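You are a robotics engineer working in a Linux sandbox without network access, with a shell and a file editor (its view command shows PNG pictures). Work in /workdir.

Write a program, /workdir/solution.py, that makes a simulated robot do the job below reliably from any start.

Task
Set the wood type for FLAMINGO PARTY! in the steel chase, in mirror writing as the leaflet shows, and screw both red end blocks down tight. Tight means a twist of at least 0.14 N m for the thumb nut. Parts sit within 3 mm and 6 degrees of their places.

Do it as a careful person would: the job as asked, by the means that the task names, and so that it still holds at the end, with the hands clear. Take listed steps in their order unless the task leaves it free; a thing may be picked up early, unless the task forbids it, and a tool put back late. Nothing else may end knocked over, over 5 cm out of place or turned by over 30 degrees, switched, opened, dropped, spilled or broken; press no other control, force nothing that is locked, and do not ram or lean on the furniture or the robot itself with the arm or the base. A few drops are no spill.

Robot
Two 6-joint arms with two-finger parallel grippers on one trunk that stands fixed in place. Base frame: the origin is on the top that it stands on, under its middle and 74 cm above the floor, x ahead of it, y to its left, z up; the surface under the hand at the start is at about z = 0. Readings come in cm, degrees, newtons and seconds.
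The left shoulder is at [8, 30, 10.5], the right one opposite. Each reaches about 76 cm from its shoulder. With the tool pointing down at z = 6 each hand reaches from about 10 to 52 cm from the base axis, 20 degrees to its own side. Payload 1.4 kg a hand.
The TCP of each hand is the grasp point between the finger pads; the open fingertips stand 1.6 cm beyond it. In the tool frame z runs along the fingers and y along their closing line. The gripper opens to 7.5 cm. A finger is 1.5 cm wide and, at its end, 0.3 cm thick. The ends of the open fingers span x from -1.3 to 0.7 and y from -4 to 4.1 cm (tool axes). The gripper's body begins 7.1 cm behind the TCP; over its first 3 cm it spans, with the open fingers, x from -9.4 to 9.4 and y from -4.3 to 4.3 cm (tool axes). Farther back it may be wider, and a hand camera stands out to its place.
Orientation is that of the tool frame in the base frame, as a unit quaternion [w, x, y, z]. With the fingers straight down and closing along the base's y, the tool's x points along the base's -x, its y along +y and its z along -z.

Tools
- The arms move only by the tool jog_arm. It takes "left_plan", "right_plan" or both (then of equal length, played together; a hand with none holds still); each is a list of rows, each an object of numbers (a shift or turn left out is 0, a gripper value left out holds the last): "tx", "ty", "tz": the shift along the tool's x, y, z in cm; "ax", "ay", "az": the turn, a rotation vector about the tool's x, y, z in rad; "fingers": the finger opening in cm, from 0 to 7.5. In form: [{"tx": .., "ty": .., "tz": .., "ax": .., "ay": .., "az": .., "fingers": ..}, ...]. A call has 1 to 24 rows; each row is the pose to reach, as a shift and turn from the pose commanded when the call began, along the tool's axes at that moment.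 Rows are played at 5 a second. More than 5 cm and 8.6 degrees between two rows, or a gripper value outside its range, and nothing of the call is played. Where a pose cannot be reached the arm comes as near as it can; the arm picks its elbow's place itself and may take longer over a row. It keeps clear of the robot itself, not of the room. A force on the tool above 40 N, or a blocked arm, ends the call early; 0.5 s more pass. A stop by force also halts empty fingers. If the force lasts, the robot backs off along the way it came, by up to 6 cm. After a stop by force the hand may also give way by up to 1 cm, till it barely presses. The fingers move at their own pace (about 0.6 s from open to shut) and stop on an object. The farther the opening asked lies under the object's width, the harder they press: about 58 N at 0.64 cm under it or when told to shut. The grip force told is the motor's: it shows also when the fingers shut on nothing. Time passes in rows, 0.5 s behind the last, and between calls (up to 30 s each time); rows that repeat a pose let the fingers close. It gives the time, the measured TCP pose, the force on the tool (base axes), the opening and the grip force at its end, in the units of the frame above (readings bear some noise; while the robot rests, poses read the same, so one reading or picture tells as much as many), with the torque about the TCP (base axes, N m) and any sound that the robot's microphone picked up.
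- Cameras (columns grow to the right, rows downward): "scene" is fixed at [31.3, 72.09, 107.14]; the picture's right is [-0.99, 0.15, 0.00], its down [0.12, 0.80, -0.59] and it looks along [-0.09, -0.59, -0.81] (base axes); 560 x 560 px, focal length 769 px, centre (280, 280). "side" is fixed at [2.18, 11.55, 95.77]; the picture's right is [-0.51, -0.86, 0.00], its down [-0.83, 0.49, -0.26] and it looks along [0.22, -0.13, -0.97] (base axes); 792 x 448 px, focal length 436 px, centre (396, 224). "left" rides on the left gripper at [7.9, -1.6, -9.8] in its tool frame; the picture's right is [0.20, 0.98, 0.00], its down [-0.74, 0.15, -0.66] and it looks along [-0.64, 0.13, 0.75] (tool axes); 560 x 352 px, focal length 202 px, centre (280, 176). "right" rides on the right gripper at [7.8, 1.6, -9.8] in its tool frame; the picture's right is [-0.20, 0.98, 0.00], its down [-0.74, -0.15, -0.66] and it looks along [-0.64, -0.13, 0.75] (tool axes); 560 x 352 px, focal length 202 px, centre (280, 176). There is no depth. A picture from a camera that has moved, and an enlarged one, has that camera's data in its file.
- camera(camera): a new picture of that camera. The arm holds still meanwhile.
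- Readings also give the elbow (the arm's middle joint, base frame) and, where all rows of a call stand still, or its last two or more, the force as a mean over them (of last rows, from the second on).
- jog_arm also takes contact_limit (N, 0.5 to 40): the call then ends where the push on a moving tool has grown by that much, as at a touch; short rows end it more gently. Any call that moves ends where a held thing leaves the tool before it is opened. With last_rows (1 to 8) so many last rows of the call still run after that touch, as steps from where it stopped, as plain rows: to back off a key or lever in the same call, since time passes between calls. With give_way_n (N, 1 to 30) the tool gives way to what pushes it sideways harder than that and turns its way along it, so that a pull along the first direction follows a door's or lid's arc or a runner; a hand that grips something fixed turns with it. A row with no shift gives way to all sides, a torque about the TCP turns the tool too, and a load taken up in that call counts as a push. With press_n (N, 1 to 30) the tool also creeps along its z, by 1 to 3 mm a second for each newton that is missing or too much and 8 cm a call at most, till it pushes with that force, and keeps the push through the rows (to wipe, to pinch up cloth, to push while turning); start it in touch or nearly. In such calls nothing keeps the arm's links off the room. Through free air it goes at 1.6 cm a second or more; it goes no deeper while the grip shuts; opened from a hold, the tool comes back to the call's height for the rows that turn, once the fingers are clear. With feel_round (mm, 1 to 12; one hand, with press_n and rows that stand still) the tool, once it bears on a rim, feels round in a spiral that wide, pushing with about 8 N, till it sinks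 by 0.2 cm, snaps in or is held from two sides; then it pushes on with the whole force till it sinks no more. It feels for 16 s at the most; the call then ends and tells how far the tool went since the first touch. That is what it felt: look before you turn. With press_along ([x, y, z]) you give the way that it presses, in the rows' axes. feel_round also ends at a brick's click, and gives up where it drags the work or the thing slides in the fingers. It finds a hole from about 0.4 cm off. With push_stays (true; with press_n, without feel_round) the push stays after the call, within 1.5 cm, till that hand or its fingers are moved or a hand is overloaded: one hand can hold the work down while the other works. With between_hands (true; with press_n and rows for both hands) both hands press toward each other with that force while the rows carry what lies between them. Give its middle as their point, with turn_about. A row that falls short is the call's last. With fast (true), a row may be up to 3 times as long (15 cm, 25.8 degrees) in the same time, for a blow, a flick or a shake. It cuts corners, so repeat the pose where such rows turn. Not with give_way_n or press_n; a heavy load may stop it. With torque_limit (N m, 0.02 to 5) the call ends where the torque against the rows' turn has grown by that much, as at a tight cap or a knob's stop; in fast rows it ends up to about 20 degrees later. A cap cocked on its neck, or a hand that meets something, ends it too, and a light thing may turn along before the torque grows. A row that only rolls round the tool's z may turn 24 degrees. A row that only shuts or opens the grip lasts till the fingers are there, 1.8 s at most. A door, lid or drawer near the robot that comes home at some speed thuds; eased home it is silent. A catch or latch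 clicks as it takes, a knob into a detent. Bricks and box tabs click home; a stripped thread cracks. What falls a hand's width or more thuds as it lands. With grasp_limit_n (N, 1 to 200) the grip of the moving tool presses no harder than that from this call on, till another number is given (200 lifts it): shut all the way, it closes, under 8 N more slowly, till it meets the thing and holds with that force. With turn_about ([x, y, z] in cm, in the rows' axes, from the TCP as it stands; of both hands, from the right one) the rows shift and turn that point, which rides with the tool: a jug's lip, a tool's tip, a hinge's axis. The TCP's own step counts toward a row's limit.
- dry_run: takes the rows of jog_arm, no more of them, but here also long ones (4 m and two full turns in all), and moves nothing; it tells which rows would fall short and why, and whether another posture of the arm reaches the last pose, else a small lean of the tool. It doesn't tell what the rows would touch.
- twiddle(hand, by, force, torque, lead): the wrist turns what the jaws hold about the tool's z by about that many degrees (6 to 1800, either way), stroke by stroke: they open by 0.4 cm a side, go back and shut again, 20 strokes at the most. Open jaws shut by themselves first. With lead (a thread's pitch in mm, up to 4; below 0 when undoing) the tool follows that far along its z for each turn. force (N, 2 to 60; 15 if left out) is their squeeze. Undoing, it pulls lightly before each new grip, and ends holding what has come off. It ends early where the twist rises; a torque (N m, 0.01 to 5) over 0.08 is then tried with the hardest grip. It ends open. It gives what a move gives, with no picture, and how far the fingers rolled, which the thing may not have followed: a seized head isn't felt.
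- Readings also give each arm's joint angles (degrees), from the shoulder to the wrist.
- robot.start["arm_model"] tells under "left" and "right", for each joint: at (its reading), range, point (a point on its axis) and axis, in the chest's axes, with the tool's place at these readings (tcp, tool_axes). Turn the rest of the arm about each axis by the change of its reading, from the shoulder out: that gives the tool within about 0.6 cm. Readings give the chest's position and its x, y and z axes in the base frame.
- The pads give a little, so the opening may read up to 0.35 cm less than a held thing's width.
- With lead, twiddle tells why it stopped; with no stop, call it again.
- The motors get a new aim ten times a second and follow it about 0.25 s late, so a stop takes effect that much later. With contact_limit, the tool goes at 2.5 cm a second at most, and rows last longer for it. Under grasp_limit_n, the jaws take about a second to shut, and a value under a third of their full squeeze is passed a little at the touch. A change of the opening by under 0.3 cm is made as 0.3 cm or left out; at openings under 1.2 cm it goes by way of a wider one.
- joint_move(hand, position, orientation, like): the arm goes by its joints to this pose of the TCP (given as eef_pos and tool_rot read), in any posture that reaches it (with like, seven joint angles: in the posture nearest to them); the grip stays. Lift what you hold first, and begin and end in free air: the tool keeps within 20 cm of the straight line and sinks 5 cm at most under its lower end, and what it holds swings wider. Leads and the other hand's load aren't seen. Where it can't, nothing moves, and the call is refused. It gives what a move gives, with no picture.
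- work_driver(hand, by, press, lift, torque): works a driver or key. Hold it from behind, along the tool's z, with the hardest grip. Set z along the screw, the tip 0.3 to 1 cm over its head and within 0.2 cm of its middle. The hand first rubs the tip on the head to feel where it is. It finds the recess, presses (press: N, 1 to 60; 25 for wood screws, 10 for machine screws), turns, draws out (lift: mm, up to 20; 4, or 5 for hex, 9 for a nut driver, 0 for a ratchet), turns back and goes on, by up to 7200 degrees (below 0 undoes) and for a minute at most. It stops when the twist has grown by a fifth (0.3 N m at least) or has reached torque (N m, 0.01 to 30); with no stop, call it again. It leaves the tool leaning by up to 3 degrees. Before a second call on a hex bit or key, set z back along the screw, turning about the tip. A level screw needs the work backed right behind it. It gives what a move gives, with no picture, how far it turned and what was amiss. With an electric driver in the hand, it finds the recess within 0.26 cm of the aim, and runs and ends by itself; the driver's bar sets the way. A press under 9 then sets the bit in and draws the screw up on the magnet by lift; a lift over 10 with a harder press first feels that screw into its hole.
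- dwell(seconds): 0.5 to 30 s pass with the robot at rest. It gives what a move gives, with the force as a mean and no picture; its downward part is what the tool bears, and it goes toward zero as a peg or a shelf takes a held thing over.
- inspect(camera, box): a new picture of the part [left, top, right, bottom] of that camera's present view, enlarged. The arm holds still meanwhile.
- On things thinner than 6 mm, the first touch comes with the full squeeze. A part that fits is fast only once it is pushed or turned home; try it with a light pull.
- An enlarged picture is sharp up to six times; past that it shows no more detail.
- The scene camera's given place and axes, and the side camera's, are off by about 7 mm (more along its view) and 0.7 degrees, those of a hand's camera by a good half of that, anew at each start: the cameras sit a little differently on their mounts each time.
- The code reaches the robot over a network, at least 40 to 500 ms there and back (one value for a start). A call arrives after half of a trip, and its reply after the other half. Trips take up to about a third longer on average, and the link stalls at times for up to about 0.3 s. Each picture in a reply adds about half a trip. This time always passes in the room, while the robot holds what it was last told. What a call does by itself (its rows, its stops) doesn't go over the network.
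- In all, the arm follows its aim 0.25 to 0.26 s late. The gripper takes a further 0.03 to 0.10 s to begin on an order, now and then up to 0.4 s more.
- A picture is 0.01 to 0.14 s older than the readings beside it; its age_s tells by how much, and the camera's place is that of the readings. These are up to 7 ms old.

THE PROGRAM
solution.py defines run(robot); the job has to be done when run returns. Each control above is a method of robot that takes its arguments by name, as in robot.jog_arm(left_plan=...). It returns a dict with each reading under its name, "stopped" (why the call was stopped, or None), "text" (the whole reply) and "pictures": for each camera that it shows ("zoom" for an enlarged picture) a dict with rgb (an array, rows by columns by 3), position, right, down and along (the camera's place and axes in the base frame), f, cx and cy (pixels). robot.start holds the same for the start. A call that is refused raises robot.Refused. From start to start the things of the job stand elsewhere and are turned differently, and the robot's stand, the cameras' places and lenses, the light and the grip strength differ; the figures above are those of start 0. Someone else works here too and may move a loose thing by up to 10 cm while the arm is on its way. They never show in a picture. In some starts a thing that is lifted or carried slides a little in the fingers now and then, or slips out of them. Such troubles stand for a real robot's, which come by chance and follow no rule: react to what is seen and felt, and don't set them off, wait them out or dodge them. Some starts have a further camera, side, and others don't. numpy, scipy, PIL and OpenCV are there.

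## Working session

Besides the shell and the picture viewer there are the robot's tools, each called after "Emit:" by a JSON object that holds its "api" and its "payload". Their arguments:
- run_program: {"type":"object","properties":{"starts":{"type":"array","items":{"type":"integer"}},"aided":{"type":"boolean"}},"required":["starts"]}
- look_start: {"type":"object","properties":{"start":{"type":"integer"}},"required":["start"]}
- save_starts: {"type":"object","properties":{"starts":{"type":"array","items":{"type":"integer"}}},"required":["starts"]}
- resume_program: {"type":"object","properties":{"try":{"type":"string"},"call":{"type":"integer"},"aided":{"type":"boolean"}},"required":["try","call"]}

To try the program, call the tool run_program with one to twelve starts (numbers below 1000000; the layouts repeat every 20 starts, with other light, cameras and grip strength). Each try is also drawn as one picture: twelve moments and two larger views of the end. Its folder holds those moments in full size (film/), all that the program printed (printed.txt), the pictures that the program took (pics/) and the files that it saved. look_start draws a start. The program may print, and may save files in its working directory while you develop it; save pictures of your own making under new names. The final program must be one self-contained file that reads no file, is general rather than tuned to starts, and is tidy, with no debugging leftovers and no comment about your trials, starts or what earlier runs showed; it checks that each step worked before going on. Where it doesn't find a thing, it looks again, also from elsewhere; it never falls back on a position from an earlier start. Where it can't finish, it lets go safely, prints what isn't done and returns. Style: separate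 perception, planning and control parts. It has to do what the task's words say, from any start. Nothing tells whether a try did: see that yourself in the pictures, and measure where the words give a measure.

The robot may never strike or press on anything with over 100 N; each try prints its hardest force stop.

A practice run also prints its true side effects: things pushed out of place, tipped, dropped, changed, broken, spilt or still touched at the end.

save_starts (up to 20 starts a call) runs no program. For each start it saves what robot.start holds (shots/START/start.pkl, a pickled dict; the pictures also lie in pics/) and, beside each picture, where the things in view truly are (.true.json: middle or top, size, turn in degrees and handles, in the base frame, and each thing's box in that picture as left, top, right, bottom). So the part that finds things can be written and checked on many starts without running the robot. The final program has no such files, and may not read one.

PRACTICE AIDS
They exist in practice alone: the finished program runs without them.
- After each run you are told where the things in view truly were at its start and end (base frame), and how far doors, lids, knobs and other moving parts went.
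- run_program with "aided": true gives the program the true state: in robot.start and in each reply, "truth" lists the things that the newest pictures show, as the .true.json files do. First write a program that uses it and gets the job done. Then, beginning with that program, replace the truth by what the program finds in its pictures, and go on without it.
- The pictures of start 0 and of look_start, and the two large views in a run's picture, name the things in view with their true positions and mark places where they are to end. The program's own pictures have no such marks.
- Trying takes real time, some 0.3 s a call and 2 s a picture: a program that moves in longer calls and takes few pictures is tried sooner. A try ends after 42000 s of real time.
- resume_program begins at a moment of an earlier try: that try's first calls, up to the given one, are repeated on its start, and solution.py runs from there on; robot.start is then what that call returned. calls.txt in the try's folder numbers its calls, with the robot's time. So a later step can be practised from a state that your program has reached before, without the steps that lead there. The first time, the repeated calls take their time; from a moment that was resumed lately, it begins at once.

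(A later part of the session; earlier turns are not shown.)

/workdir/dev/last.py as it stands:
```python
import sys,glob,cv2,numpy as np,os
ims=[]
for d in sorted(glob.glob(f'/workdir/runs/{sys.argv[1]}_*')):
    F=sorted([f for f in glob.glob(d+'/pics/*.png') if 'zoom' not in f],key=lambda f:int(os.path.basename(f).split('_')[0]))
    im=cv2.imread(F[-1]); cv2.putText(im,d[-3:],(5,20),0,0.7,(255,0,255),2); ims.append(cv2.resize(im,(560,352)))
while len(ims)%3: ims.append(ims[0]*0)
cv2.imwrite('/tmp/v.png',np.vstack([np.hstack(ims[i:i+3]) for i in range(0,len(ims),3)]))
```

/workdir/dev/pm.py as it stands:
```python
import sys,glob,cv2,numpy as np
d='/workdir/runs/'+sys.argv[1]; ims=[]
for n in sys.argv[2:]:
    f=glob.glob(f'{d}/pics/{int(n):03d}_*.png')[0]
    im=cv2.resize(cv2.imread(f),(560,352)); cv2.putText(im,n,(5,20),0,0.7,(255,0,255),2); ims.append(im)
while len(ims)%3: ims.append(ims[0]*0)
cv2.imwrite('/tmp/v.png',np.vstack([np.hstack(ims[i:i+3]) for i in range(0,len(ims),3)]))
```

Emit:
{"api": "run_program", "payload": {"starts": [410,411,413,414,415,416,417,418,521,632,743,849]}}

```text
start 410: the program ran to its end; ended at 1235 s after 883 calls; force stops 0; side effects: none; picture: runs/056_start410/film.png
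truly, at the start (base frame, cm): type chase middle [31.6, -4.5, 1.7], turned -89.0 degrees; letter block middle [27.3, -26.8, 1.8], turned -89.0 degrees; letter block middle [34.3, -21.2, 1.8], turned -89.0 degrees; letter block middle [40.9, 17.5, 1.8], turned -89.0 degrees; letter block middle [32.2, -26.3, 1.8], turned 101.0 degrees; letter block middle [48.4, 5.1, 1.8], turned 26.0 degrees; letter block middle [34.4, -32.4, 1.8], turned -89.0 degrees; letter block middle [41.3, -26.7, 1.8], turned -89.0 degrees; letter block middle [33.9, 17.4, 1.8], turned -89.0 degrees; flamingo block middle [33.8, 23.0, 1.8], turned -89.0 degrees; letter block middle [26.9, 11.8, 1.8], turned -89.0 degrees; letter block middle [25.8, -34.9, 1.8], turned 9.0 degrees; letter block middle [33.9, 11.8, 1.8], turned -89.0 degrees; letter block middle [27.3, -21.2, 1.8], turned -89.0 degrees; letter block middle [26.8, 23.0, 1.8], turned -89.0 degrees; exclamation block middle [41.3, -21.1, 1.8], turned -89.0 degrees
truly, at the end (base frame, cm): type chase middle [31.5, -4.5, 1.7], turned -89.0 degrees; letter block middle [34.2, -13.1, 2.2], turned -90.0 degrees; letter block middle [34.2, -11.5, 2.2], turned -90.0 degrees; letter block middle [34.2, -9.8, 2.2], turned -90.0 degrees; letter block middle [34.2, -7.7, 2.2], turned -90.0 degrees; letter block middle [34.2, -6.1, 2.2], turned 90.0 degrees; letter block middle [34.2, -4.6, 2.2], turned -90.0 degrees; letter block middle [34.2, -2.7, 2.2], turned -90.0 degrees; letter block middle [34.1, -0.8, 2.2], turned -90.0 degrees; flamingo block middle [28.9, -12.9, 2.2], turned -89.0 degrees; letter block middle [28.8, -11.1, 2.2], turned -90.0 degrees; letter block middle [28.8, -9.2, 2.2], turned -90.0 degrees; letter block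 middle [28.8, -7.3, 2.2], turned -90.0 degrees; letter block middle [28.8, -5.4, 2.2], turned -90.0 degrees; letter block middle [28.8, -3.6, 2.2], turned -90.0 degrees; exclamation block middle [28.7, -2.1, 2.2], turned -90.0 degrees
Interrupted: the ! was taken for the I.
Interrupted: the I doesn't go into its place as it is held.
Interrupted: the A doesn't go into its place as it is held.

start 411: the program ran to its end; ended at 1260 s after 884 calls; force stops 0; side effects: none; picture: runs/056_start411/film.png
truly, at the start (base frame, cm): type chase middle [25.7, 6.1, 1.7], turned -93.0 degrees; letter block middle [20.2, -15.9, 1.8], turned -93.0 degrees; letter block middle [27.4, -10.6, 1.8], turned -93.0 degrees; letter block middle [36.3, 27.6, 1.8], turned -93.0 degrees; letter block middle [27.2, -16.2, 1.8], turned -93.0 degrees; letter block middle [43.1, 14.9, 1.8], turned 117.0 degrees; letter block middle [26.9, -21.8, 1.8], turned -93.0 degrees; letter block middle [34.2, -16.6, 1.8], turned -93.0 degrees; letter block middle [29.3, 27.9, 1.8], turned -93.0 degrees; flamingo block middle [29.5, 33.5, 1.8], turned -93.0 degrees; letter block middle [22.0, 22.6, 1.8], turned -93.0 degrees; letter block middle [21.7, -28.0, 1.5], turned -8.0 degrees; letter block middle [29.0, 22.3, 1.8], turned -93.0 degrees; letter block middle [20.5, -10.3, 1.8], turned -93.0 degrees; letter block middle [22.5, 33.8, 1.8], turned -93.0 degrees; exclamation block middle [34.4, -11.0, 1.8], turned -93.0 degrees
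truly, at the end (base frame, cm): type chase middle [25.6, 6.1, 1.7], turned -93.0 degrees; letter block middle [27.9, -2.6, 2.2], turned -93.0 degrees; letter block middle [28.0, -1.0, 2.2], turned -93.0 degrees; letter block middle [28.1, 0.8, 2.2], turned -93.0 degrees; letter block middle [28.2, 2.8, 2.2], turned -93.0 degrees; letter block middle [28.3, 4.4, 2.2], turned 87.0 degrees; letter block middle [28.3, 5.9, 2.2], turned -93.0 degrees; letter block middle [28.4, 7.8, 2.2], turned -93.0 degrees; letter block middle [28.5, 9.7, 2.2], turned -93.0 degrees; flamingo block middle [22.5, -2.1, 2.2], turned -93.0 degrees; letter block middle [22.6, -0.2, 2.2], turned -93.0 degrees; letter block middle [22.7, 1.6, 2.2], turned -93.0 degrees; letter block middle [22.8, 3.5, 2.2], turned -93.0 degrees; letter block middle [22.9, 5.4, 2.2], turned -93.0 degrees; letter block middle [23.0, 7.2, 2.2], turned -93.0 degrees; exclamation block middle [23.0, 8.8, 2.2], turned -93.0 degrees
Interrupted: the A doesn't go into its place as it is held.
Interrupted: the thumb nut doesn't go into its place as it is held.
Interrupted: the right arm was stopped: stopped in row 6 (right hand): the held thing left the tool; the commanded pose is now the measured one.
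Interrupted: the thumb nut needs another grasp.
Interrupted: the thumb nut doesn't go into its place as it is held.

start 413: the program ran to its end; ended at 1043 s after 796 calls; force stops 0; side effects: none; picture: runs/056_start413/film.png
truly, at the start (base frame, cm): type chase middle [26.2, -9.3, 1.7], turned -90.0 degrees; letter block middle [21.7, -31.6, 1.8], turned -90.0 degrees; letter block middle [28.7, -26.0, 1.8], turned -90.0 degrees; letter block middle [35.7, 12.6, 1.8], turned -90.0 degrees; letter block middle [28.7, -31.6, 1.8], turned -90.0 degrees; letter block middle [43.0, 1.8, 1.8], turned 36.0 degrees; letter block middle [28.7, -37.2, 1.8], turned -90.0 degrees; letter block middle [35.7, -31.6, 1.8], turned -90.0 degrees; letter block middle [28.7, 12.6, 1.8], turned -90.0 degrees; flamingo block middle [28.7, 18.2, 1.8], turned -90.0 degrees; letter block middle [21.7, 7.0, 1.8], turned -90.0 degrees; letter block middle [18.0, -48.6, 1.2], turned -4.0 degrees; letter block middle [28.7, 7.0, 1.8], turned -90.0 degrees; letter block middle [21.7, -26.0, 1.8], turned -90.0 degrees; letter block middle [21.7, 18.2, 1.8], turned -90.0 degrees; exclamation block middle [38.2, -24.8, 1.8], turned -152.0 degrees
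truly, at the end (base frame, cm): type chase middle [26.0, -9.4, 1.7], turned -90.0 degrees; letter block middle [28.7, -18.0, 2.2], turned -90.0 degrees; letter block middle [28.7, -16.4, 2.2], turned -90.0 degrees; letter block middle [28.7, -14.6, 2.2], turned -90.0 degrees; letter block middle [28.7, -12.6, 2.2], turned -90.0 degrees; letter block middle [28.7, -11.0, 2.2], turned 90.0 degrees; letter block middle [28.7, -9.5, 2.2], turned -90.0 degrees; letter block middle [28.7, -7.6, 2.2], turned -90.0 degrees; letter block middle [28.7, -5.6, 2.2], turned -90.0 degrees; flamingo block middle [23.4, -17.8, 2.2], turned -90.0 degrees; letter block middle [23.4, -15.9, 2.2], turned -90.0 degrees; letter block middle [23.4, -14.0, 2.2], turned -90.0 degrees; letter block middle [23.4, -12.1, 2.2], turned -90.0 degrees; letter block middle [23.3, -10.3, 2.2], turned -90.0 degrees; letter block middle [23.3, -8.4, 2.2], turned -90.0 degrees; exclamation block middle [23.3, -6.9, 2.2], turned -90.0 degrees
Interrupted: the right arm was stopped: out of reach.

start 414: the program ran to its end; ended at 1360 s after 904 calls; force stops 0; side effects: none; picture: runs/056_start414/film.png
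truly, at the start (base frame, cm): type chase middle [31.2, -4.3, 1.7], turned -90.0 degrees; letter block middle [26.7, -26.6, 1.8], turned -90.0 degrees; letter block middle [33.7, -21.0, 1.8], turned -90.0 degrees; letter block middle [40.7, 17.6, 1.8], turned -90.0 degrees; letter block middle [33.7, -26.6, 1.8], turned -90.0 degrees; letter block middle [47.7, 7.5, 1.8], turned 97.0 degrees; letter block middle [33.7, -32.2, 1.8], turned -90.0 degrees; letter block middle [40.7, -26.6, 1.8], turned -90.0 degrees; letter block middle [33.7, 17.6, 1.8], turned -90.0 degrees; flamingo block middle [33.7, 23.2, 1.8], turned -90.0 degrees; letter block middle [26.7, 12.0, 1.8], turned -90.0 degrees; letter block middle [16.1, -35.2, 1.2], turned -74.0 degrees; letter block middle [33.7, 12.0, 1.8], turned -90.0 degrees; letter block middle [26.7, -21.0, 1.8], turned -90.0 degrees; letter block middle [26.7, 23.2, 1.8], turned -90.0 degrees; exclamation block middle [40.7, -21.0, 1.8], turned -90.0 degrees
truly, at the end (base frame, cm): type chase middle [31.1, -4.4, 1.7], turned -90.0 degrees; letter block middle [33.8, -13.0, 2.2], turned -90.0 degrees; letter block middle [33.8, -11.4, 2.2], turned -90.0 degrees; letter block middle [33.8, -9.6, 2.2], turned -90.0 degrees; letter block middle [33.8, -7.6, 2.2], turned -90.0 degrees; letter block middle [33.8, -5.9, 2.2], turned 90.0 degrees; letter block middle [33.8, -4.4, 2.2], turned -91.0 degrees; letter block middle [33.8, -2.6, 2.2], turned -91.0 degrees; letter block middle [33.8, -0.6, 2.2], turned -91.0 degrees; flamingo block middle [28.4, -12.7, 2.2], turned -90.0 degrees; letter block middle [28.4, -10.8, 2.2], turned -90.0 degrees; letter block middle [28.4, -9.0, 2.2], turned -90.0 degrees; letter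 block middle [28.4, -7.1, 2.2], turned -90.0 degrees; letter block middle [28.4, -5.2, 2.2], turned -90.0 degrees; letter block middle [28.4, -3.4, 2.2], turned -90.0 degrees; exclamation block middle [28.4, -1.8, 2.2], turned -90.0 degrees
Interrupted: the L isn't where it was.
Interrupted: the A doesn't go into its place as it is held.
Interrupted: the end block doesn't go into its place as it is held.
Interrupted: the thumb nut needs another grasp.
Interrupted: the thumb nut isn't where it was.

start 415: the program ran to its end; ended at 1042 s after 787 calls; force stops 0; side effects: none; picture: runs/056_start415/film.png
truly, at the start (base frame, cm): type chase middle [26.2, -9.3, 1.7], turned -90.0 degrees; letter block middle [21.7, -31.6, 1.8], turned -90.0 degrees; letter block middle [28.7, -26.0, 1.8], turned -90.0 degrees; letter block middle [35.7, 12.6, 1.8], turned -90.0 degrees; letter block middle [25.9, -30.8, 1.8], turned 178.0 degrees; letter block middle [35.7, 7.0, 1.8], turned -90.0 degrees; letter block middle [28.7, -37.2, 1.8], turned -90.0 degrees; letter block middle [35.7, -31.6, 1.8], turned -90.0 degrees; letter block middle [28.7, 12.6, 1.8], turned -90.0 degrees; flamingo block middle [28.7, 18.2, 1.8], turned -90.0 degrees; letter block middle [21.7, 7.0, 1.8], turned -90.0 degrees; letter block middle [17.4, -43.5, 1.5], turned 149.0 degrees; letter block middle [28.7, 7.0, 1.8], turned -90.0 degrees; letter block middle [21.7, -26.0, 1.8], turned -90.0 degrees; letter block middle [21.7, 18.2, 1.8], turned -90.0 degrees; exclamation block middle [35.7, -26.0, 1.8], turned -90.0 degrees
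truly, at the end (base frame, cm): type chase middle [26.1, -9.3, 1.7], turned -90.0 degrees; letter block middle [28.8, -17.9, 2.2], turned -90.0 degrees; letter block middle [28.8, -16.4, 2.2], turned -90.0 degrees; letter block middle [23.4, -14.0, 2.2], turned -90.0 degrees; letter block middle [28.8, -12.6, 2.2], turned -90.0 degrees; letter block middle [28.8, -10.9, 2.2], turned -90.0 degrees; letter block middle [28.8, -9.4, 2.2], turned -90.0 degrees; letter block middle [28.8, -7.6, 2.2], turned -90.0 degrees; letter block middle [28.8, -5.6, 2.2], turned -90.0 degrees; flamingo block middle [23.4, -17.7, 2.2], turned -90.0 degrees; letter block middle [23.4, -15.8, 2.2], turned -90.0 degrees; letter block middle [28.8, -14.6, 2.2], turned -90.0 degrees; letter block middle [23.4, -12.0, 2.2], turned -90.0 degrees; letter block middle [23.4, -10.2, 2.2], turned -90.0 degrees; letter block middle [23.4, -8.4, 2.2], turned -90.0 degrees; exclamation block middle [23.3, -6.8, 2.2], turned -90.0 degrees

start 416: the program ran to its end; ended at 1502 s after 963 calls; force stops 0; side effects: none; picture: runs/056_start416/film.png
truly, at the start (base frame, cm): type chase middle [31.2, -4.3, 1.7], turned -90.0 degrees; letter block middle [26.7, -26.6, 1.8], turned -90.0 degrees; letter block middle [33.7, -21.0, 1.8], turned -90.0 degrees; letter block middle [40.7, 17.6, 1.8], turned -90.0 degrees; letter block middle [31.8, -26.3, 1.8], turned -149.0 degrees; letter block middle [40.7, 12.0, 1.8], turned -90.0 degrees; letter block middle [33.7, -32.2, 1.8], turned -90.0 degrees; letter block middle [40.7, -26.6, 1.8], turned -90.0 degrees; letter block middle [33.7, 17.6, 1.8], turned -90.0 degrees; flamingo block middle [33.7, 23.2, 1.8],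 turned -90.0 degrees; letter block middle [26.7, 12.0, 1.8], turned -90.0 degrees; letter block middle [16.0, -40.7, 1.2], turned -174.0 degrees; letter block middle [33.7, 12.0, 1.8], turned -90.0 degrees; letter block middle [26.7, -21.0, 1.8], turned -90.0 degrees; letter block middle [26.7, 23.2, 1.8], turned -90.0 degrees; exclamation block middle [40.7, -21.0, 1.8], turned -90.0 degrees
truly, at the end (base frame, cm): type chase middle [31.1, -4.3, 1.7], turned -90.0 degrees; letter block middle [33.8, -12.9, 2.2], turned -90.0 degrees; letter block middle [33.8, -11.3, 2.2], turned -90.0 degrees; letter block middle [33.8, -9.6, 2.2], turned -90.0 degrees; letter block middle [33.8, -7.5, 2.2], turned -90.0 degrees; letter block middle [33.8, -5.9, 2.2], turned -90.0 degrees; letter block middle [33.8, -4.4, 2.2], turned -90.0 degrees; letter block middle [33.8, -2.5, 2.2], turned -90.0 degrees; letter block middle [33.9, -0.5, 2.2], turned -90.0 degrees; flamingo block middle [28.4, -12.7, 2.2], turned -90.0 degrees; letter block middle [28.4, -10.8, 2.2], turned -90.0 degrees; letter block middle [28.4, -9.0, 2.2], turned -90.0 degrees; letter block middle [28.4, -7.0, 2.2], turned -90.0 degrees; letter block middle [28.4, -5.2, 2.2], turned -90.0 degrees; letter block middle [28.4, -3.3, 2.2], turned -90.0 degrees; exclamation block middle [28.4, -1.8, 2.2], turned -90.0 degrees
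Interrupted: the thumb nut doesn't go into its place as it is held.
Interrupted: the thumb nut doesn't go into its place as it is held.

start 417: the program ran to its end; ended at 1521 s after 853 calls; force stops 0; side effects: none; picture: runs/056_start417/film.png
truly, at the start (base frame, cm): type chase middle [31.2, -4.3, 1.7], turned -90.0 degrees; letter block middle [26.7, -26.6, 1.8], turned -90.0 degrees; letter block middle [33.7, -21.0, 1.8], turned -90.0 degrees; letter block middle [40.7, 17.6, 1.8], turned -90.0 degrees; letter block middle [33.7, -26.6, 1.8], turned -90.0 degrees; letter block middle [42.6, 12.2, 1.8], turned 50.0 degrees; letter block middle [33.7, -32.2, 1.8], turned -90.0 degrees; letter block middle [40.7, -26.6, 1.8], turned -90.0 degrees; letter block middle [33.7, 17.6, 1.8], turned -90.0 degrees; flamingo block middle [33.7, 23.2, 1.8], turned -90.0 degrees; letter block middle [26.7, 12.0, 1.8], turned -90.0 degrees; letter block middle [23.7, -31.2, 1.8], turned -125.0 degrees; letter block middle [33.7, 12.0, 1.8], turned -90.0 degrees; letter block middle [26.7, -21.0, 1.8], turned -90.0 degrees; letter block middle [26.7, 23.2, 1.8], turned -90.0 degrees; exclamation block middle [40.7, -21.0, 1.8], turned -90.0 degrees
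truly, at the end (base frame, cm): type chase middle [31.1, -4.4, 1.7], turned -90.0 degrees; letter block middle [33.7, -13.0, 2.2], turned -90.0 degrees; letter block middle [33.8, -11.4, 2.2], turned -90.0 degrees; letter block middle [28.4, -9.0, 2.2], turned -90.0 degrees; letter block middle [33.8, -7.6, 2.2], turned -90.0 degrees; letter block middle [33.8, -6.0, 2.2], turned 90.0 degrees; letter block middle [33.8, -4.5, 2.2], turned -90.0 degrees; letter block middle [33.8, -2.6, 2.2], turned -90.0 degrees; letter block middle [33.8, -0.6, 2.2], turned -90.0 degrees; flamingo block middle [28.4, -12.7, 2.2], turned -90.0 degrees; letter block middle [28.4, -10.9, 2.2], turned -90.0 degrees; letter block middle [33.8, -9.6, 2.2], turned -90.0 degrees; letter block middle [28.4, -7.1, 2.2], turned -90.0 degrees; letter block middle [28.4, -5.2, 2.2], turned -90.0 degrees; letter block middle [28.4, -3.4, 2.2], turned -90.0 degrees; exclamation block middle [28.4, -1.9, 2.2], turned -90.0 degrees
Interrupted: the end block doesn't go into its place as it is held.

start 418: the program ran to its end; ended at 1405 s after 876 calls; force stops 0; side effects: none; picture: runs/056_start418/film.png
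truly, at the start (base frame, cm): type chase middle [31.2, -14.3, 1.7], turned -90.0 degrees; letter block middle [26.7, -36.6, 1.8], turned -90.0 degrees; letter block middle [33.7, -31.0, 1.8], turned -90.0 degrees; letter block middle [40.7, 7.6, 1.8], turned -90.0 degrees; letter block middle [31.2, -36.6, 1.8], turned -132.0 degrees; letter block middle [43.4, 1.4, 1.8], turned -58.0 degrees; letter block middle [33.7, -42.2, 1.8], turned -90.0 degrees; letter block middle [40.7, -36.6, 1.8], turned -90.0 degrees; letter block middle [33.7, 7.6, 1.8], turned -90.0 degrees; flamingo block middle [33.7, 13.2, 1.8], turned -90.0 degrees; letter block middle [26.7, 2.0, 1.8], turned -90.0 degrees; letter block middle [33.7, 2.0, 1.8], turned -90.0 degrees; letter block middle [26.7, -31.0, 1.8], turned -90.0 degrees; letter block middle [26.7, 13.2, 1.8], turned -90.0 degrees; exclamation block middle [40.7, -31.0, 1.8], turned -90.0 degrees; balloon block middle [23.6, 8.6, 1.8], turned 6.0 degrees
truly, at the end (base frame, cm): type chase middle [31.1, -14.4, 1.7], turned -90.0 degrees; letter block middle [33.7, -23.0, 2.2], turned -90.0 degrees; letter block middle [33.8, -21.4, 2.2], turned -90.0 degrees; letter block middle [33.7, -19.6, 2.2], turned -90.0 degrees; letter block middle [33.7, -17.6, 2.2], turned -90.0 degrees; letter block middle [33.7, -16.0, 2.2], turned -90.0 degrees; letter block middle [33.7, -14.5, 2.2], turned -90.0 degrees; letter block middle [33.7, -12.6, 2.2], turned -90.0 degrees; letter block middle [33.8, -10.6, 2.2], turned -90.0 degrees; flamingo block middle [28.3, -22.7, 2.2], turned -90.0 degrees; letter block middle [28.4, -20.8, 2.2], turned -90.0 degrees; letter block middle [28.4, -19.0, 2.2], turned -90.0 degrees; letter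 block middle [28.4, -17.1, 2.2], turned -90.0 degrees; letter block middle [28.4, -15.2, 2.2], turned -90.0 degrees; letter block middle [28.4, -13.4, 2.2], turned -90.0 degrees; exclamation block middle [28.4, -11.9, 2.2], turned -90.0 degrees
Interrupted: the flamingo doesn't go into its place as it is held.
Interrupted: the thumb nut doesn't go into its place as it is held.

start 521: the program ran to its end; ended at 1484 s after 944 calls; force stops 0; side effects: none; picture: runs/056_start521/film.png
truly, at the start (base frame, cm): type chase middle [31.2, 0.7, 1.7], turned -90.0 degrees; letter block middle [26.7, -21.6, 1.8], turned -90.0 degrees; letter block middle [33.7, -16.0, 1.8], turned -90.0 degrees; letter block middle [40.7, 22.6, 1.8], turned -90.0 degrees; letter block middle [33.7, -21.6, 1.8], turned -90.0 degrees; letter block middle [40.7, 17.0, 1.8], turned -90.0 degrees; letter block middle [33.7, -27.2, 1.8], turned -90.0 degrees; letter block middle [40.7, -21.6, 1.8], turned -90.0 degrees; letter block middle [33.7, 22.6, 1.8], turned -90.0 degrees; flamingo block middle [33.7, 28.2, 1.8], turned -90.0 degrees; letter block middle [26.7, 17.0, 1.8], turned -90.0 degrees; letter block middle [23.4, -33.9, 1.5], turned -122.0 degrees; letter block middle [33.7, 17.0, 1.8], turned -90.0 degrees; letter block middle [26.7, -16.0, 1.8], turned -90.0 degrees; letter block middle [26.7, 28.2, 1.8], turned -90.0 degrees; exclamation block middle [41.5, -16.2, 1.8], turned 86.0 degrees
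truly, at the end (base frame, cm): type chase middle [31.1, 0.7, 1.7], turned -90.0 degrees; letter block middle [33.7, -8.0, 2.2], turned -90.0 degrees; letter block middle [33.8, -6.4, 2.2], turned -90.0 degrees; letter block middle [28.4, -4.0, 2.2], turned -90.0 degrees; letter block middle [33.8, -2.6, 2.2], turned -90.0 degrees; letter block middle [33.8, -0.9, 2.2], turned -90.0 degrees; letter block middle [33.8, 0.6, 2.2], turned -90.0 degrees; letter block middle [33.8, 2.4, 2.2], turned -90.0 degrees; letter block middle [33.8, 4.4, 2.2], turned -90.0 degrees; flamingo block middle [28.4, -7.7, 2.2], turned -90.0 degrees; letter block middle [28.4, -5.8, 2.2], turned -90.0 degrees; letter block middle [33.8, -4.6, 2.2], turned -90.0 degrees; letter block middle [28.4, -2.0, 2.2], turned -90.0 degrees; letter block middle [28.4, -0.2, 2.2], turned -90.0 degrees; letter block middle [28.4, 1.7, 2.2], turned -90.0 degrees; exclamation block middle [28.4, 3.2, 2.2], turned -90.0 degrees
Interrupted: the right arm was stopped: stopped in row 5 (right hand): the held thing left the tool; the commanded pose is now the measured one.
Interrupted: the F doesn't go into its place as it is held.
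Interrupted: the N isn't where it was.

start 632: the program ran to its end; ended at 1437 s after 877 calls; force stops 0; side effects: none; picture: runs/056_start632/film.png
truly, at the start (base frame, cm): type chase middle [30.8, -4.3, 1.7], turned -91.0 degrees; letter block middle [26.1, -26.6, 1.8], turned -91.0 degrees; letter block middle [33.1, -21.0, 1.8], turned -91.0 degrees; letter block middle [40.6, 17.5, 1.8], turned -91.0 degrees; letter block middle [33.1, -26.6, 1.8], turned -91.0 degrees; letter block middle [49.3, 4.7, 1.8], turned 153.0 degrees; letter block middle [33.0, -32.2, 1.8], turned -91.0 degrees; letter block middle [40.1, -26.7, 1.8], turned -91.0 degrees; letter block middle [33.6, 17.6, 1.8], turned -91.0 degrees; flamingo block middle [33.7, 23.2, 1.8], turned -91.0 degrees; letter block middle [26.5, 12.0, 1.8], turned -91.0 degrees; letter block middle [27.7, -35.3, 1.8], turned -128.0 degrees; letter block middle [33.5, 12.0, 1.8], turned -91.0 degrees; letter block middle [26.1, -21.0, 1.8], turned -91.0 degrees; letter block middle [26.7, 23.2, 1.8], turned -91.0 degrees; exclamation block middle [40.1, -21.1, 1.8], turned -91.0 degrees
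truly, at the end (base frame, cm): type chase middle [30.8, -4.3, 1.7], turned -91.0 degrees; letter block middle [33.3, -13.0, 2.2], turned -91.0 degrees; letter block middle [33.4, -11.4, 2.2], turned -91.0 degrees; letter block middle [28.0, -8.9, 2.2], turned -91.0 degrees; letter block middle [33.4, -7.6, 2.2], turned -91.0 degrees; letter block middle [33.5, -6.0, 2.2], turned 89.0 degrees; letter block middle [33.4, -4.5, 2.2], turned -91.0 degrees; letter block middle [33.5, -2.6, 2.2], turned -91.0 degrees; letter block middle [33.6, -0.6, 2.2], turned -91.0 degrees; flamingo block middle [28.0, -12.7, 2.2], turned -91.0 degrees; letter block middle [28.0, -10.8, 2.2], turned -91.0 degrees; letter block middle [33.4, -9.6, 2.2], turned -91.0 degrees; letter block middle [28.0, -7.0, 2.2], turned -91.0 degrees; letter block middle [28.0, -5.2, 2.2], turned -91.0 degrees; letter block middle [28.1, -3.3, 2.2], turned -91.0 degrees; exclamation block middle [28.1, -1.8, 2.2], turned -91.0 degrees
Interrupted: the ! was taken for the I.
Interrupted: the balloon doesn't go into its place as it is held.

start 743: the program ran to its end; ended at 1138 s after 892 calls; force stops 0; side effects: none; picture: runs/056_start743/film.png
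truly, at the start (base frame, cm): type chase middle [31.2, 0.7, 1.7], turned -90.0 degrees; letter block middle [26.7, -21.6, 1.8], turned -90.0 degrees; letter block middle [33.7, -16.0, 1.8], turned -90.0 degrees; letter block middle [40.7, 22.6, 1.8], turned -90.0 degrees; letter block middle [33.7, -21.6, 1.8], turned -90.0 degrees; letter block middle [47.9, 10.0, 1.8], turned 25.0 degrees; letter block middle [36.3, -28.4, 1.8], turned -163.0 degrees; letter block middle [40.7, -21.6, 1.8], turned -90.0 degrees; letter block middle [33.7, 22.6, 1.8], turned -90.0 degrees; flamingo block middle [33.7, 28.2, 1.8], turned -90.0 degrees; letter block middle [26.7, 17.0, 1.8], turned -90.0 degrees; letter block middle [22.6, -27.0, 1.8], turned 45.0 degrees; letter block middle [33.7, 17.0, 1.8], turned -90.0 degrees; letter block middle [26.7, -16.0, 1.8], turned -90.0 degrees; letter block middle [26.7, 28.2, 1.8], turned -90.0 degrees; exclamation block middle [40.7, -16.0, 1.8], turned -90.0 degrees
truly, at the end (base frame, cm): type chase middle [31.1, 0.7, 1.7], turned -90.0 degrees; letter block middle [33.8, -7.9, 2.2], turned -90.0 degrees; letter block middle [33.8, -6.3, 2.2], turned -90.0 degrees; letter block middle [33.8, -4.5, 2.2], turned -90.0 degrees; letter block middle [33.8, -2.5, 2.2], turned -90.0 degrees; letter block middle [33.8, -0.9, 2.2], turned 90.0 degrees; letter block middle [33.8, 0.6, 2.2], turned -90.0 degrees; letter block middle [33.8, 2.5, 2.2], turned -90.0 degrees; letter block middle [33.8, 4.5, 2.2], turned -90.0 degrees; flamingo block middle [28.4, -7.7, 2.2], turned -90.0 degrees; letter block middle [28.4, -5.8, 2.2], turned -90.0 degrees; letter block middle [28.4, -4.0, 2.2], turned -90.0 degrees; letter block middle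 [28.4, -2.0, 2.2], turned -90.0 degrees; letter block middle [28.4, -0.2, 2.2], turned -90.0 degrees; letter block middle [28.4, 1.7, 2.2], turned -90.0 degrees; exclamation block middle [28.4, 3.2, 2.2], turned -90.0 degrees
Interrupted: the ! was taken for the I.
Interrupted: the I doesn't go into its place as it is held.
Interrupted: the A doesn't go into its place as it is held.
Interrupted: the end block doesn't go into its place as it is held.

start 849: the program ran to its end; ended at 1458 s after 1001 calls; force stops 0; side effects: none; picture: runs/056_start849/film.png
truly, at the start (base frame, cm): type chase middle [31.2, -4.3, 1.7], turned -90.0 degrees; letter block middle [26.7, -26.6, 1.8], turned -90.0 degrees; letter block middle [33.7, -21.0, 1.8], turned -90.0 degrees; letter block middle [40.7, 17.6, 1.8], turned -90.0 degrees; letter block middle [33.7, -26.6, 1.8], turned -90.0 degrees; letter block middle [40.7, 12.0, 1.8], turned -90.0 degrees; letter block middle [33.7, -32.2, 1.8], turned -90.0 degrees; letter block middle [40.7, -26.6, 1.8], turned -90.0 degrees; letter block middle [33.7, 17.6, 1.8], turned -90.0 degrees; flamingo block middle [33.7, 23.2, 1.8], turned -90.0 degrees; letter block middle [26.7, 12.0, 1.8], turned -90.0 degrees; letter block middle [16.7, -33.9, 1.2], turned -78.0 degrees; letter block middle [33.7, 12.0, 1.8], turned -90.0 degrees; letter block middle [26.7, -21.0, 1.8], turned -90.0 degrees; letter block middle [26.7, 23.2, 1.8], turned -90.0 degrees; exclamation block middle [40.7, -21.0, 1.8], turned -90.0 degrees
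truly, at the end (base frame, cm): type chase middle [31.1, -4.3, 1.7], turned -90.0 degrees; letter block middle [33.7, -12.9, 2.2], turned -90.0 degrees; letter block middle [33.8, -11.4, 2.2], turned -90.0 degrees; letter block middle [33.8, -9.6, 2.2], turned -90.0 degrees; letter block middle [33.8, -7.6, 2.2], turned -90.0 degrees; letter block middle [33.8, -5.9, 2.2], turned -90.0 degrees; letter block middle [33.8, -4.4, 2.2], turned -90.0 degrees; letter block middle [33.8, -2.6, 2.2], turned -90.0 degrees; letter block middle [33.8, -0.6, 2.2], turned -90.0 degrees; flamingo block middle [28.4, -12.7, 2.2], turned -90.0 degrees; letter block middle [28.4, -10.8, 2.2], turned -90.0 degrees; letter block middle [28.4, -9.0, 2.2], turned -90.0 degrees; letter block middle [28.4, -7.0, 2.2], turned -90.0 degrees; letter block middle [28.4, -5.2, 2.2], turned -90.0 degrees; letter block middle [28.4, -3.4, 2.2], turned -90.0 degrees; exclamation block middle [28.4, -1.8, 2.2], turned -90.0 degrees
Interrupted: the right arm was stopped: stopped in row 6 (right hand): the held thing left the tool; the commanded pose is now the measured one.
Interrupted: the N doesn't go into its place as it is held.
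Interrupted: the A doesn't go into its place as it is held.
Interrupted: the thumb nut doesn't go into its place as it is held.
```

```bash
cd /workdir/dev; grep -l "Stopped" ../runs/056_*/printed.txt; cmp ../solution.py ../runs/056_start410/solution.py && echo same; python last.py 056; python - <<'E'
import glob,cv2,numpy as np,os
ims=[]
for d in sorted(glob.glob('/workdir/runs/056_*')):
    im=cv2.imread(sorted(glob.glob(d+'/film/*.png'))[-1]); h,w=im.shape[:2]
    im=cv2.resize(im[int(h*.3):int(h*.72),int(w*.2):int(w*.72)],(480,388),interpolation=cv2.INTER_CUBIC); cv2.putText(im,d[-3:],(5,20),0,0.7,(255,0,255),2); ims.append(im)
cv2.imwrite('/tmp/w.png',np.vstack([np.hstack(ims[i:i+4]) for i in range(0,12,4)]))
E
```

```text
same
```

View /tmp/v.png

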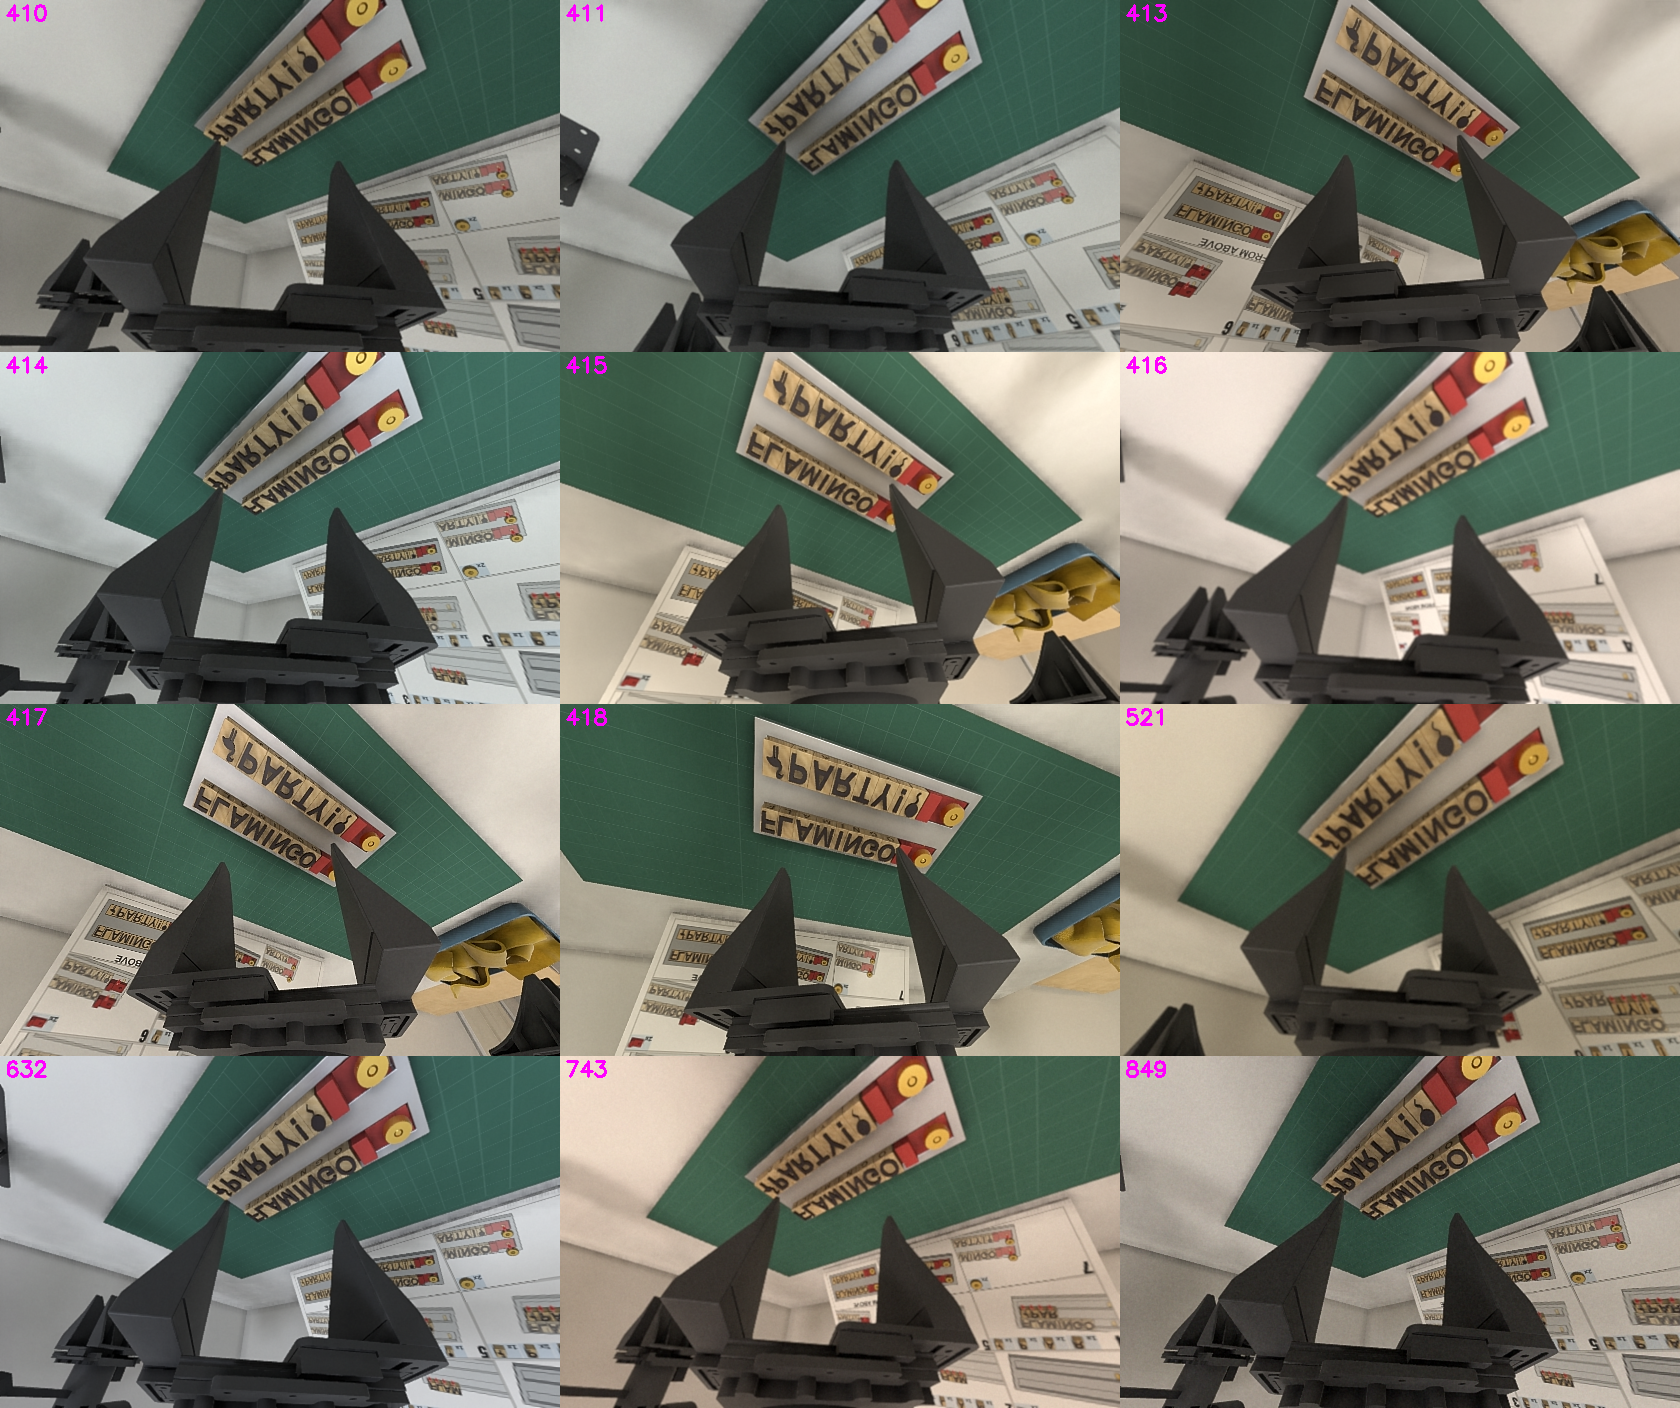

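View /tmp/w.png

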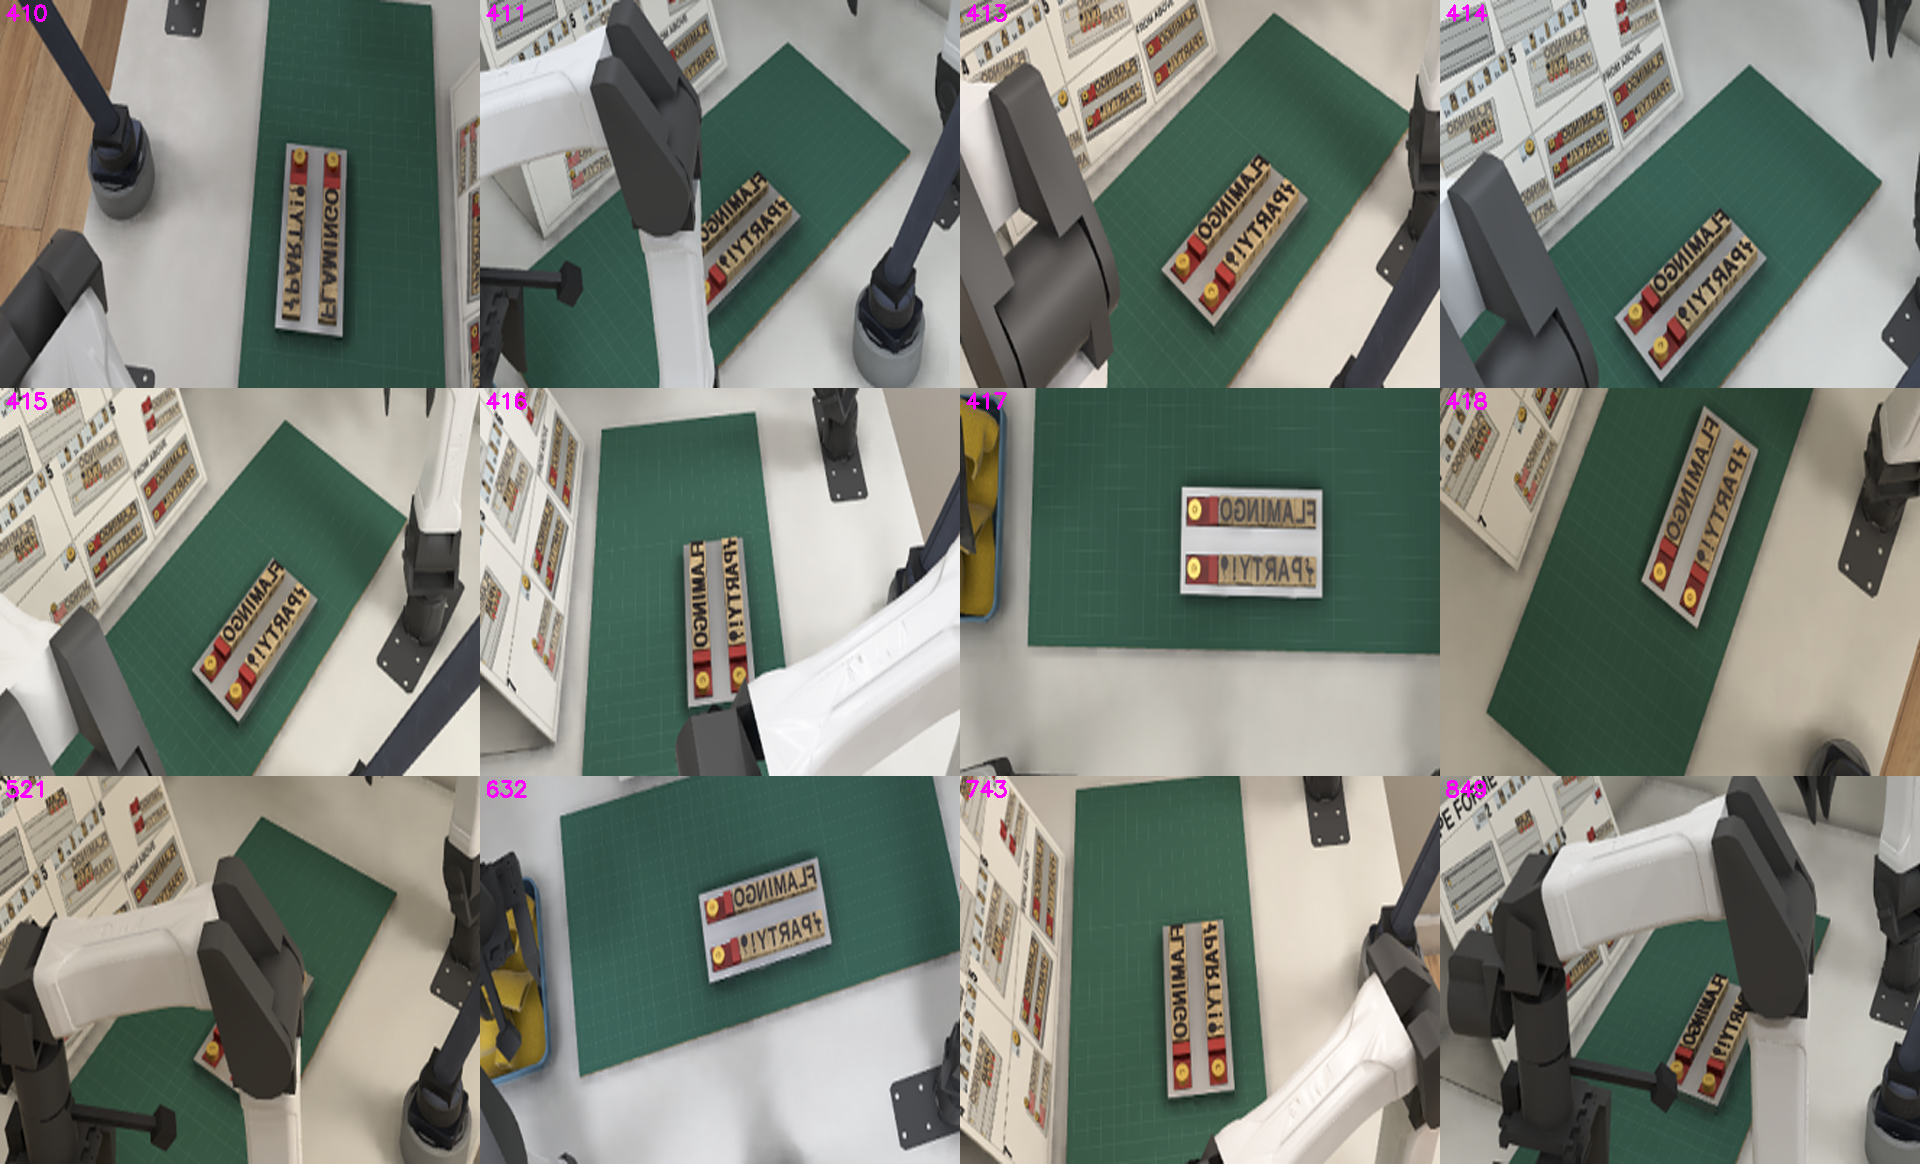

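```bash
cd /workdir/dev && N=$(ls ../runs/056_start521/pics | grep png | grep -v zoom | sort -n | tail -3 | cut -d_ -f1 | tr '\n' ' '); set -- $N; python pm.py 056_start521 $1 $2 $(( $2 + 1 )); awk 'length>120' ../solution.py | wc -l; grep -n "print(" ../solution.py; grep -nE "open\(|pickle|harness" ../solution.py
```

```text
0
2278:                print(f'Interrupted: {reason}.')
2601:        print(f'Stopped: {reason}.')
2603:        print('Not in place or not tight:', ', '.join(shape.name for shape, _ in left) or 'none')
```

View /tmp/v.png

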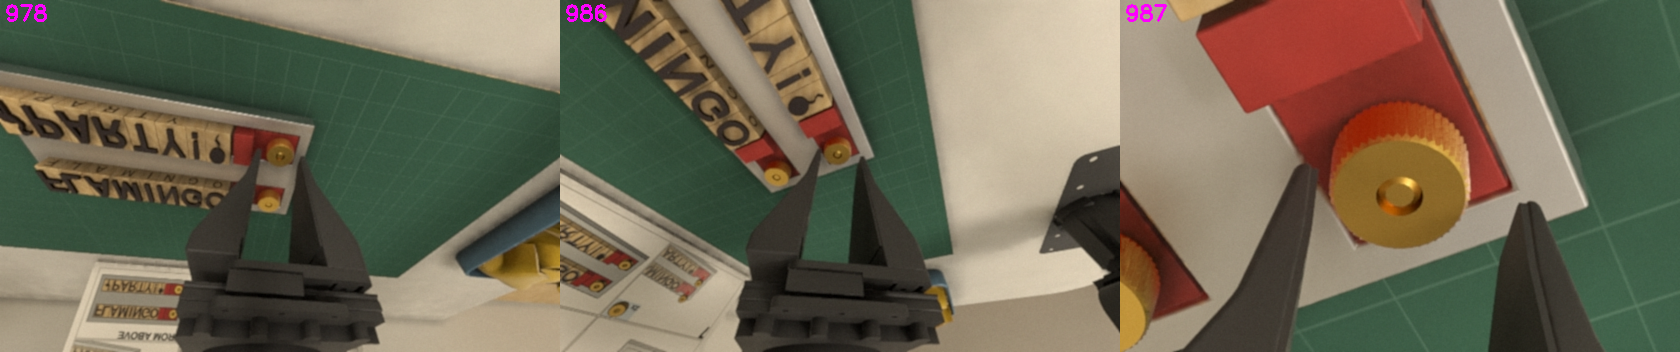

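```bash
cd /workdir && cmp solution.py runs/056_start849/solution.py && python -m py_compile solution.py && echo "same as tested"; cat runs/056_*/printed.txt | sed -E 's/the (thumb nut|end block|flamingo|balloon|[A-Z]) (doesn|isn|needs)/PART \2/; s/row [0-9]+/row N/' | sort | uniq -c; echo "tries with a regrasp: $(grep -l "as it is held" runs/056_*/printed.txt | wc -l)"
```

```text
same as tested
     20 Interrupted: PART doesn't go into its place as it is held.
      3 Interrupted: PART isn't where it was.
      2 Interrupted: PART needs another grasp.
      3 Interrupted: the ! was taken for the I.
      1 Interrupted: the right arm was stopped: out of reach.
      3 Interrupted: the right arm was stopped: stopped in row N (right hand): the held thing left the tool; the commanded pose is now the measured one.
tries with a regrasp: 10
```

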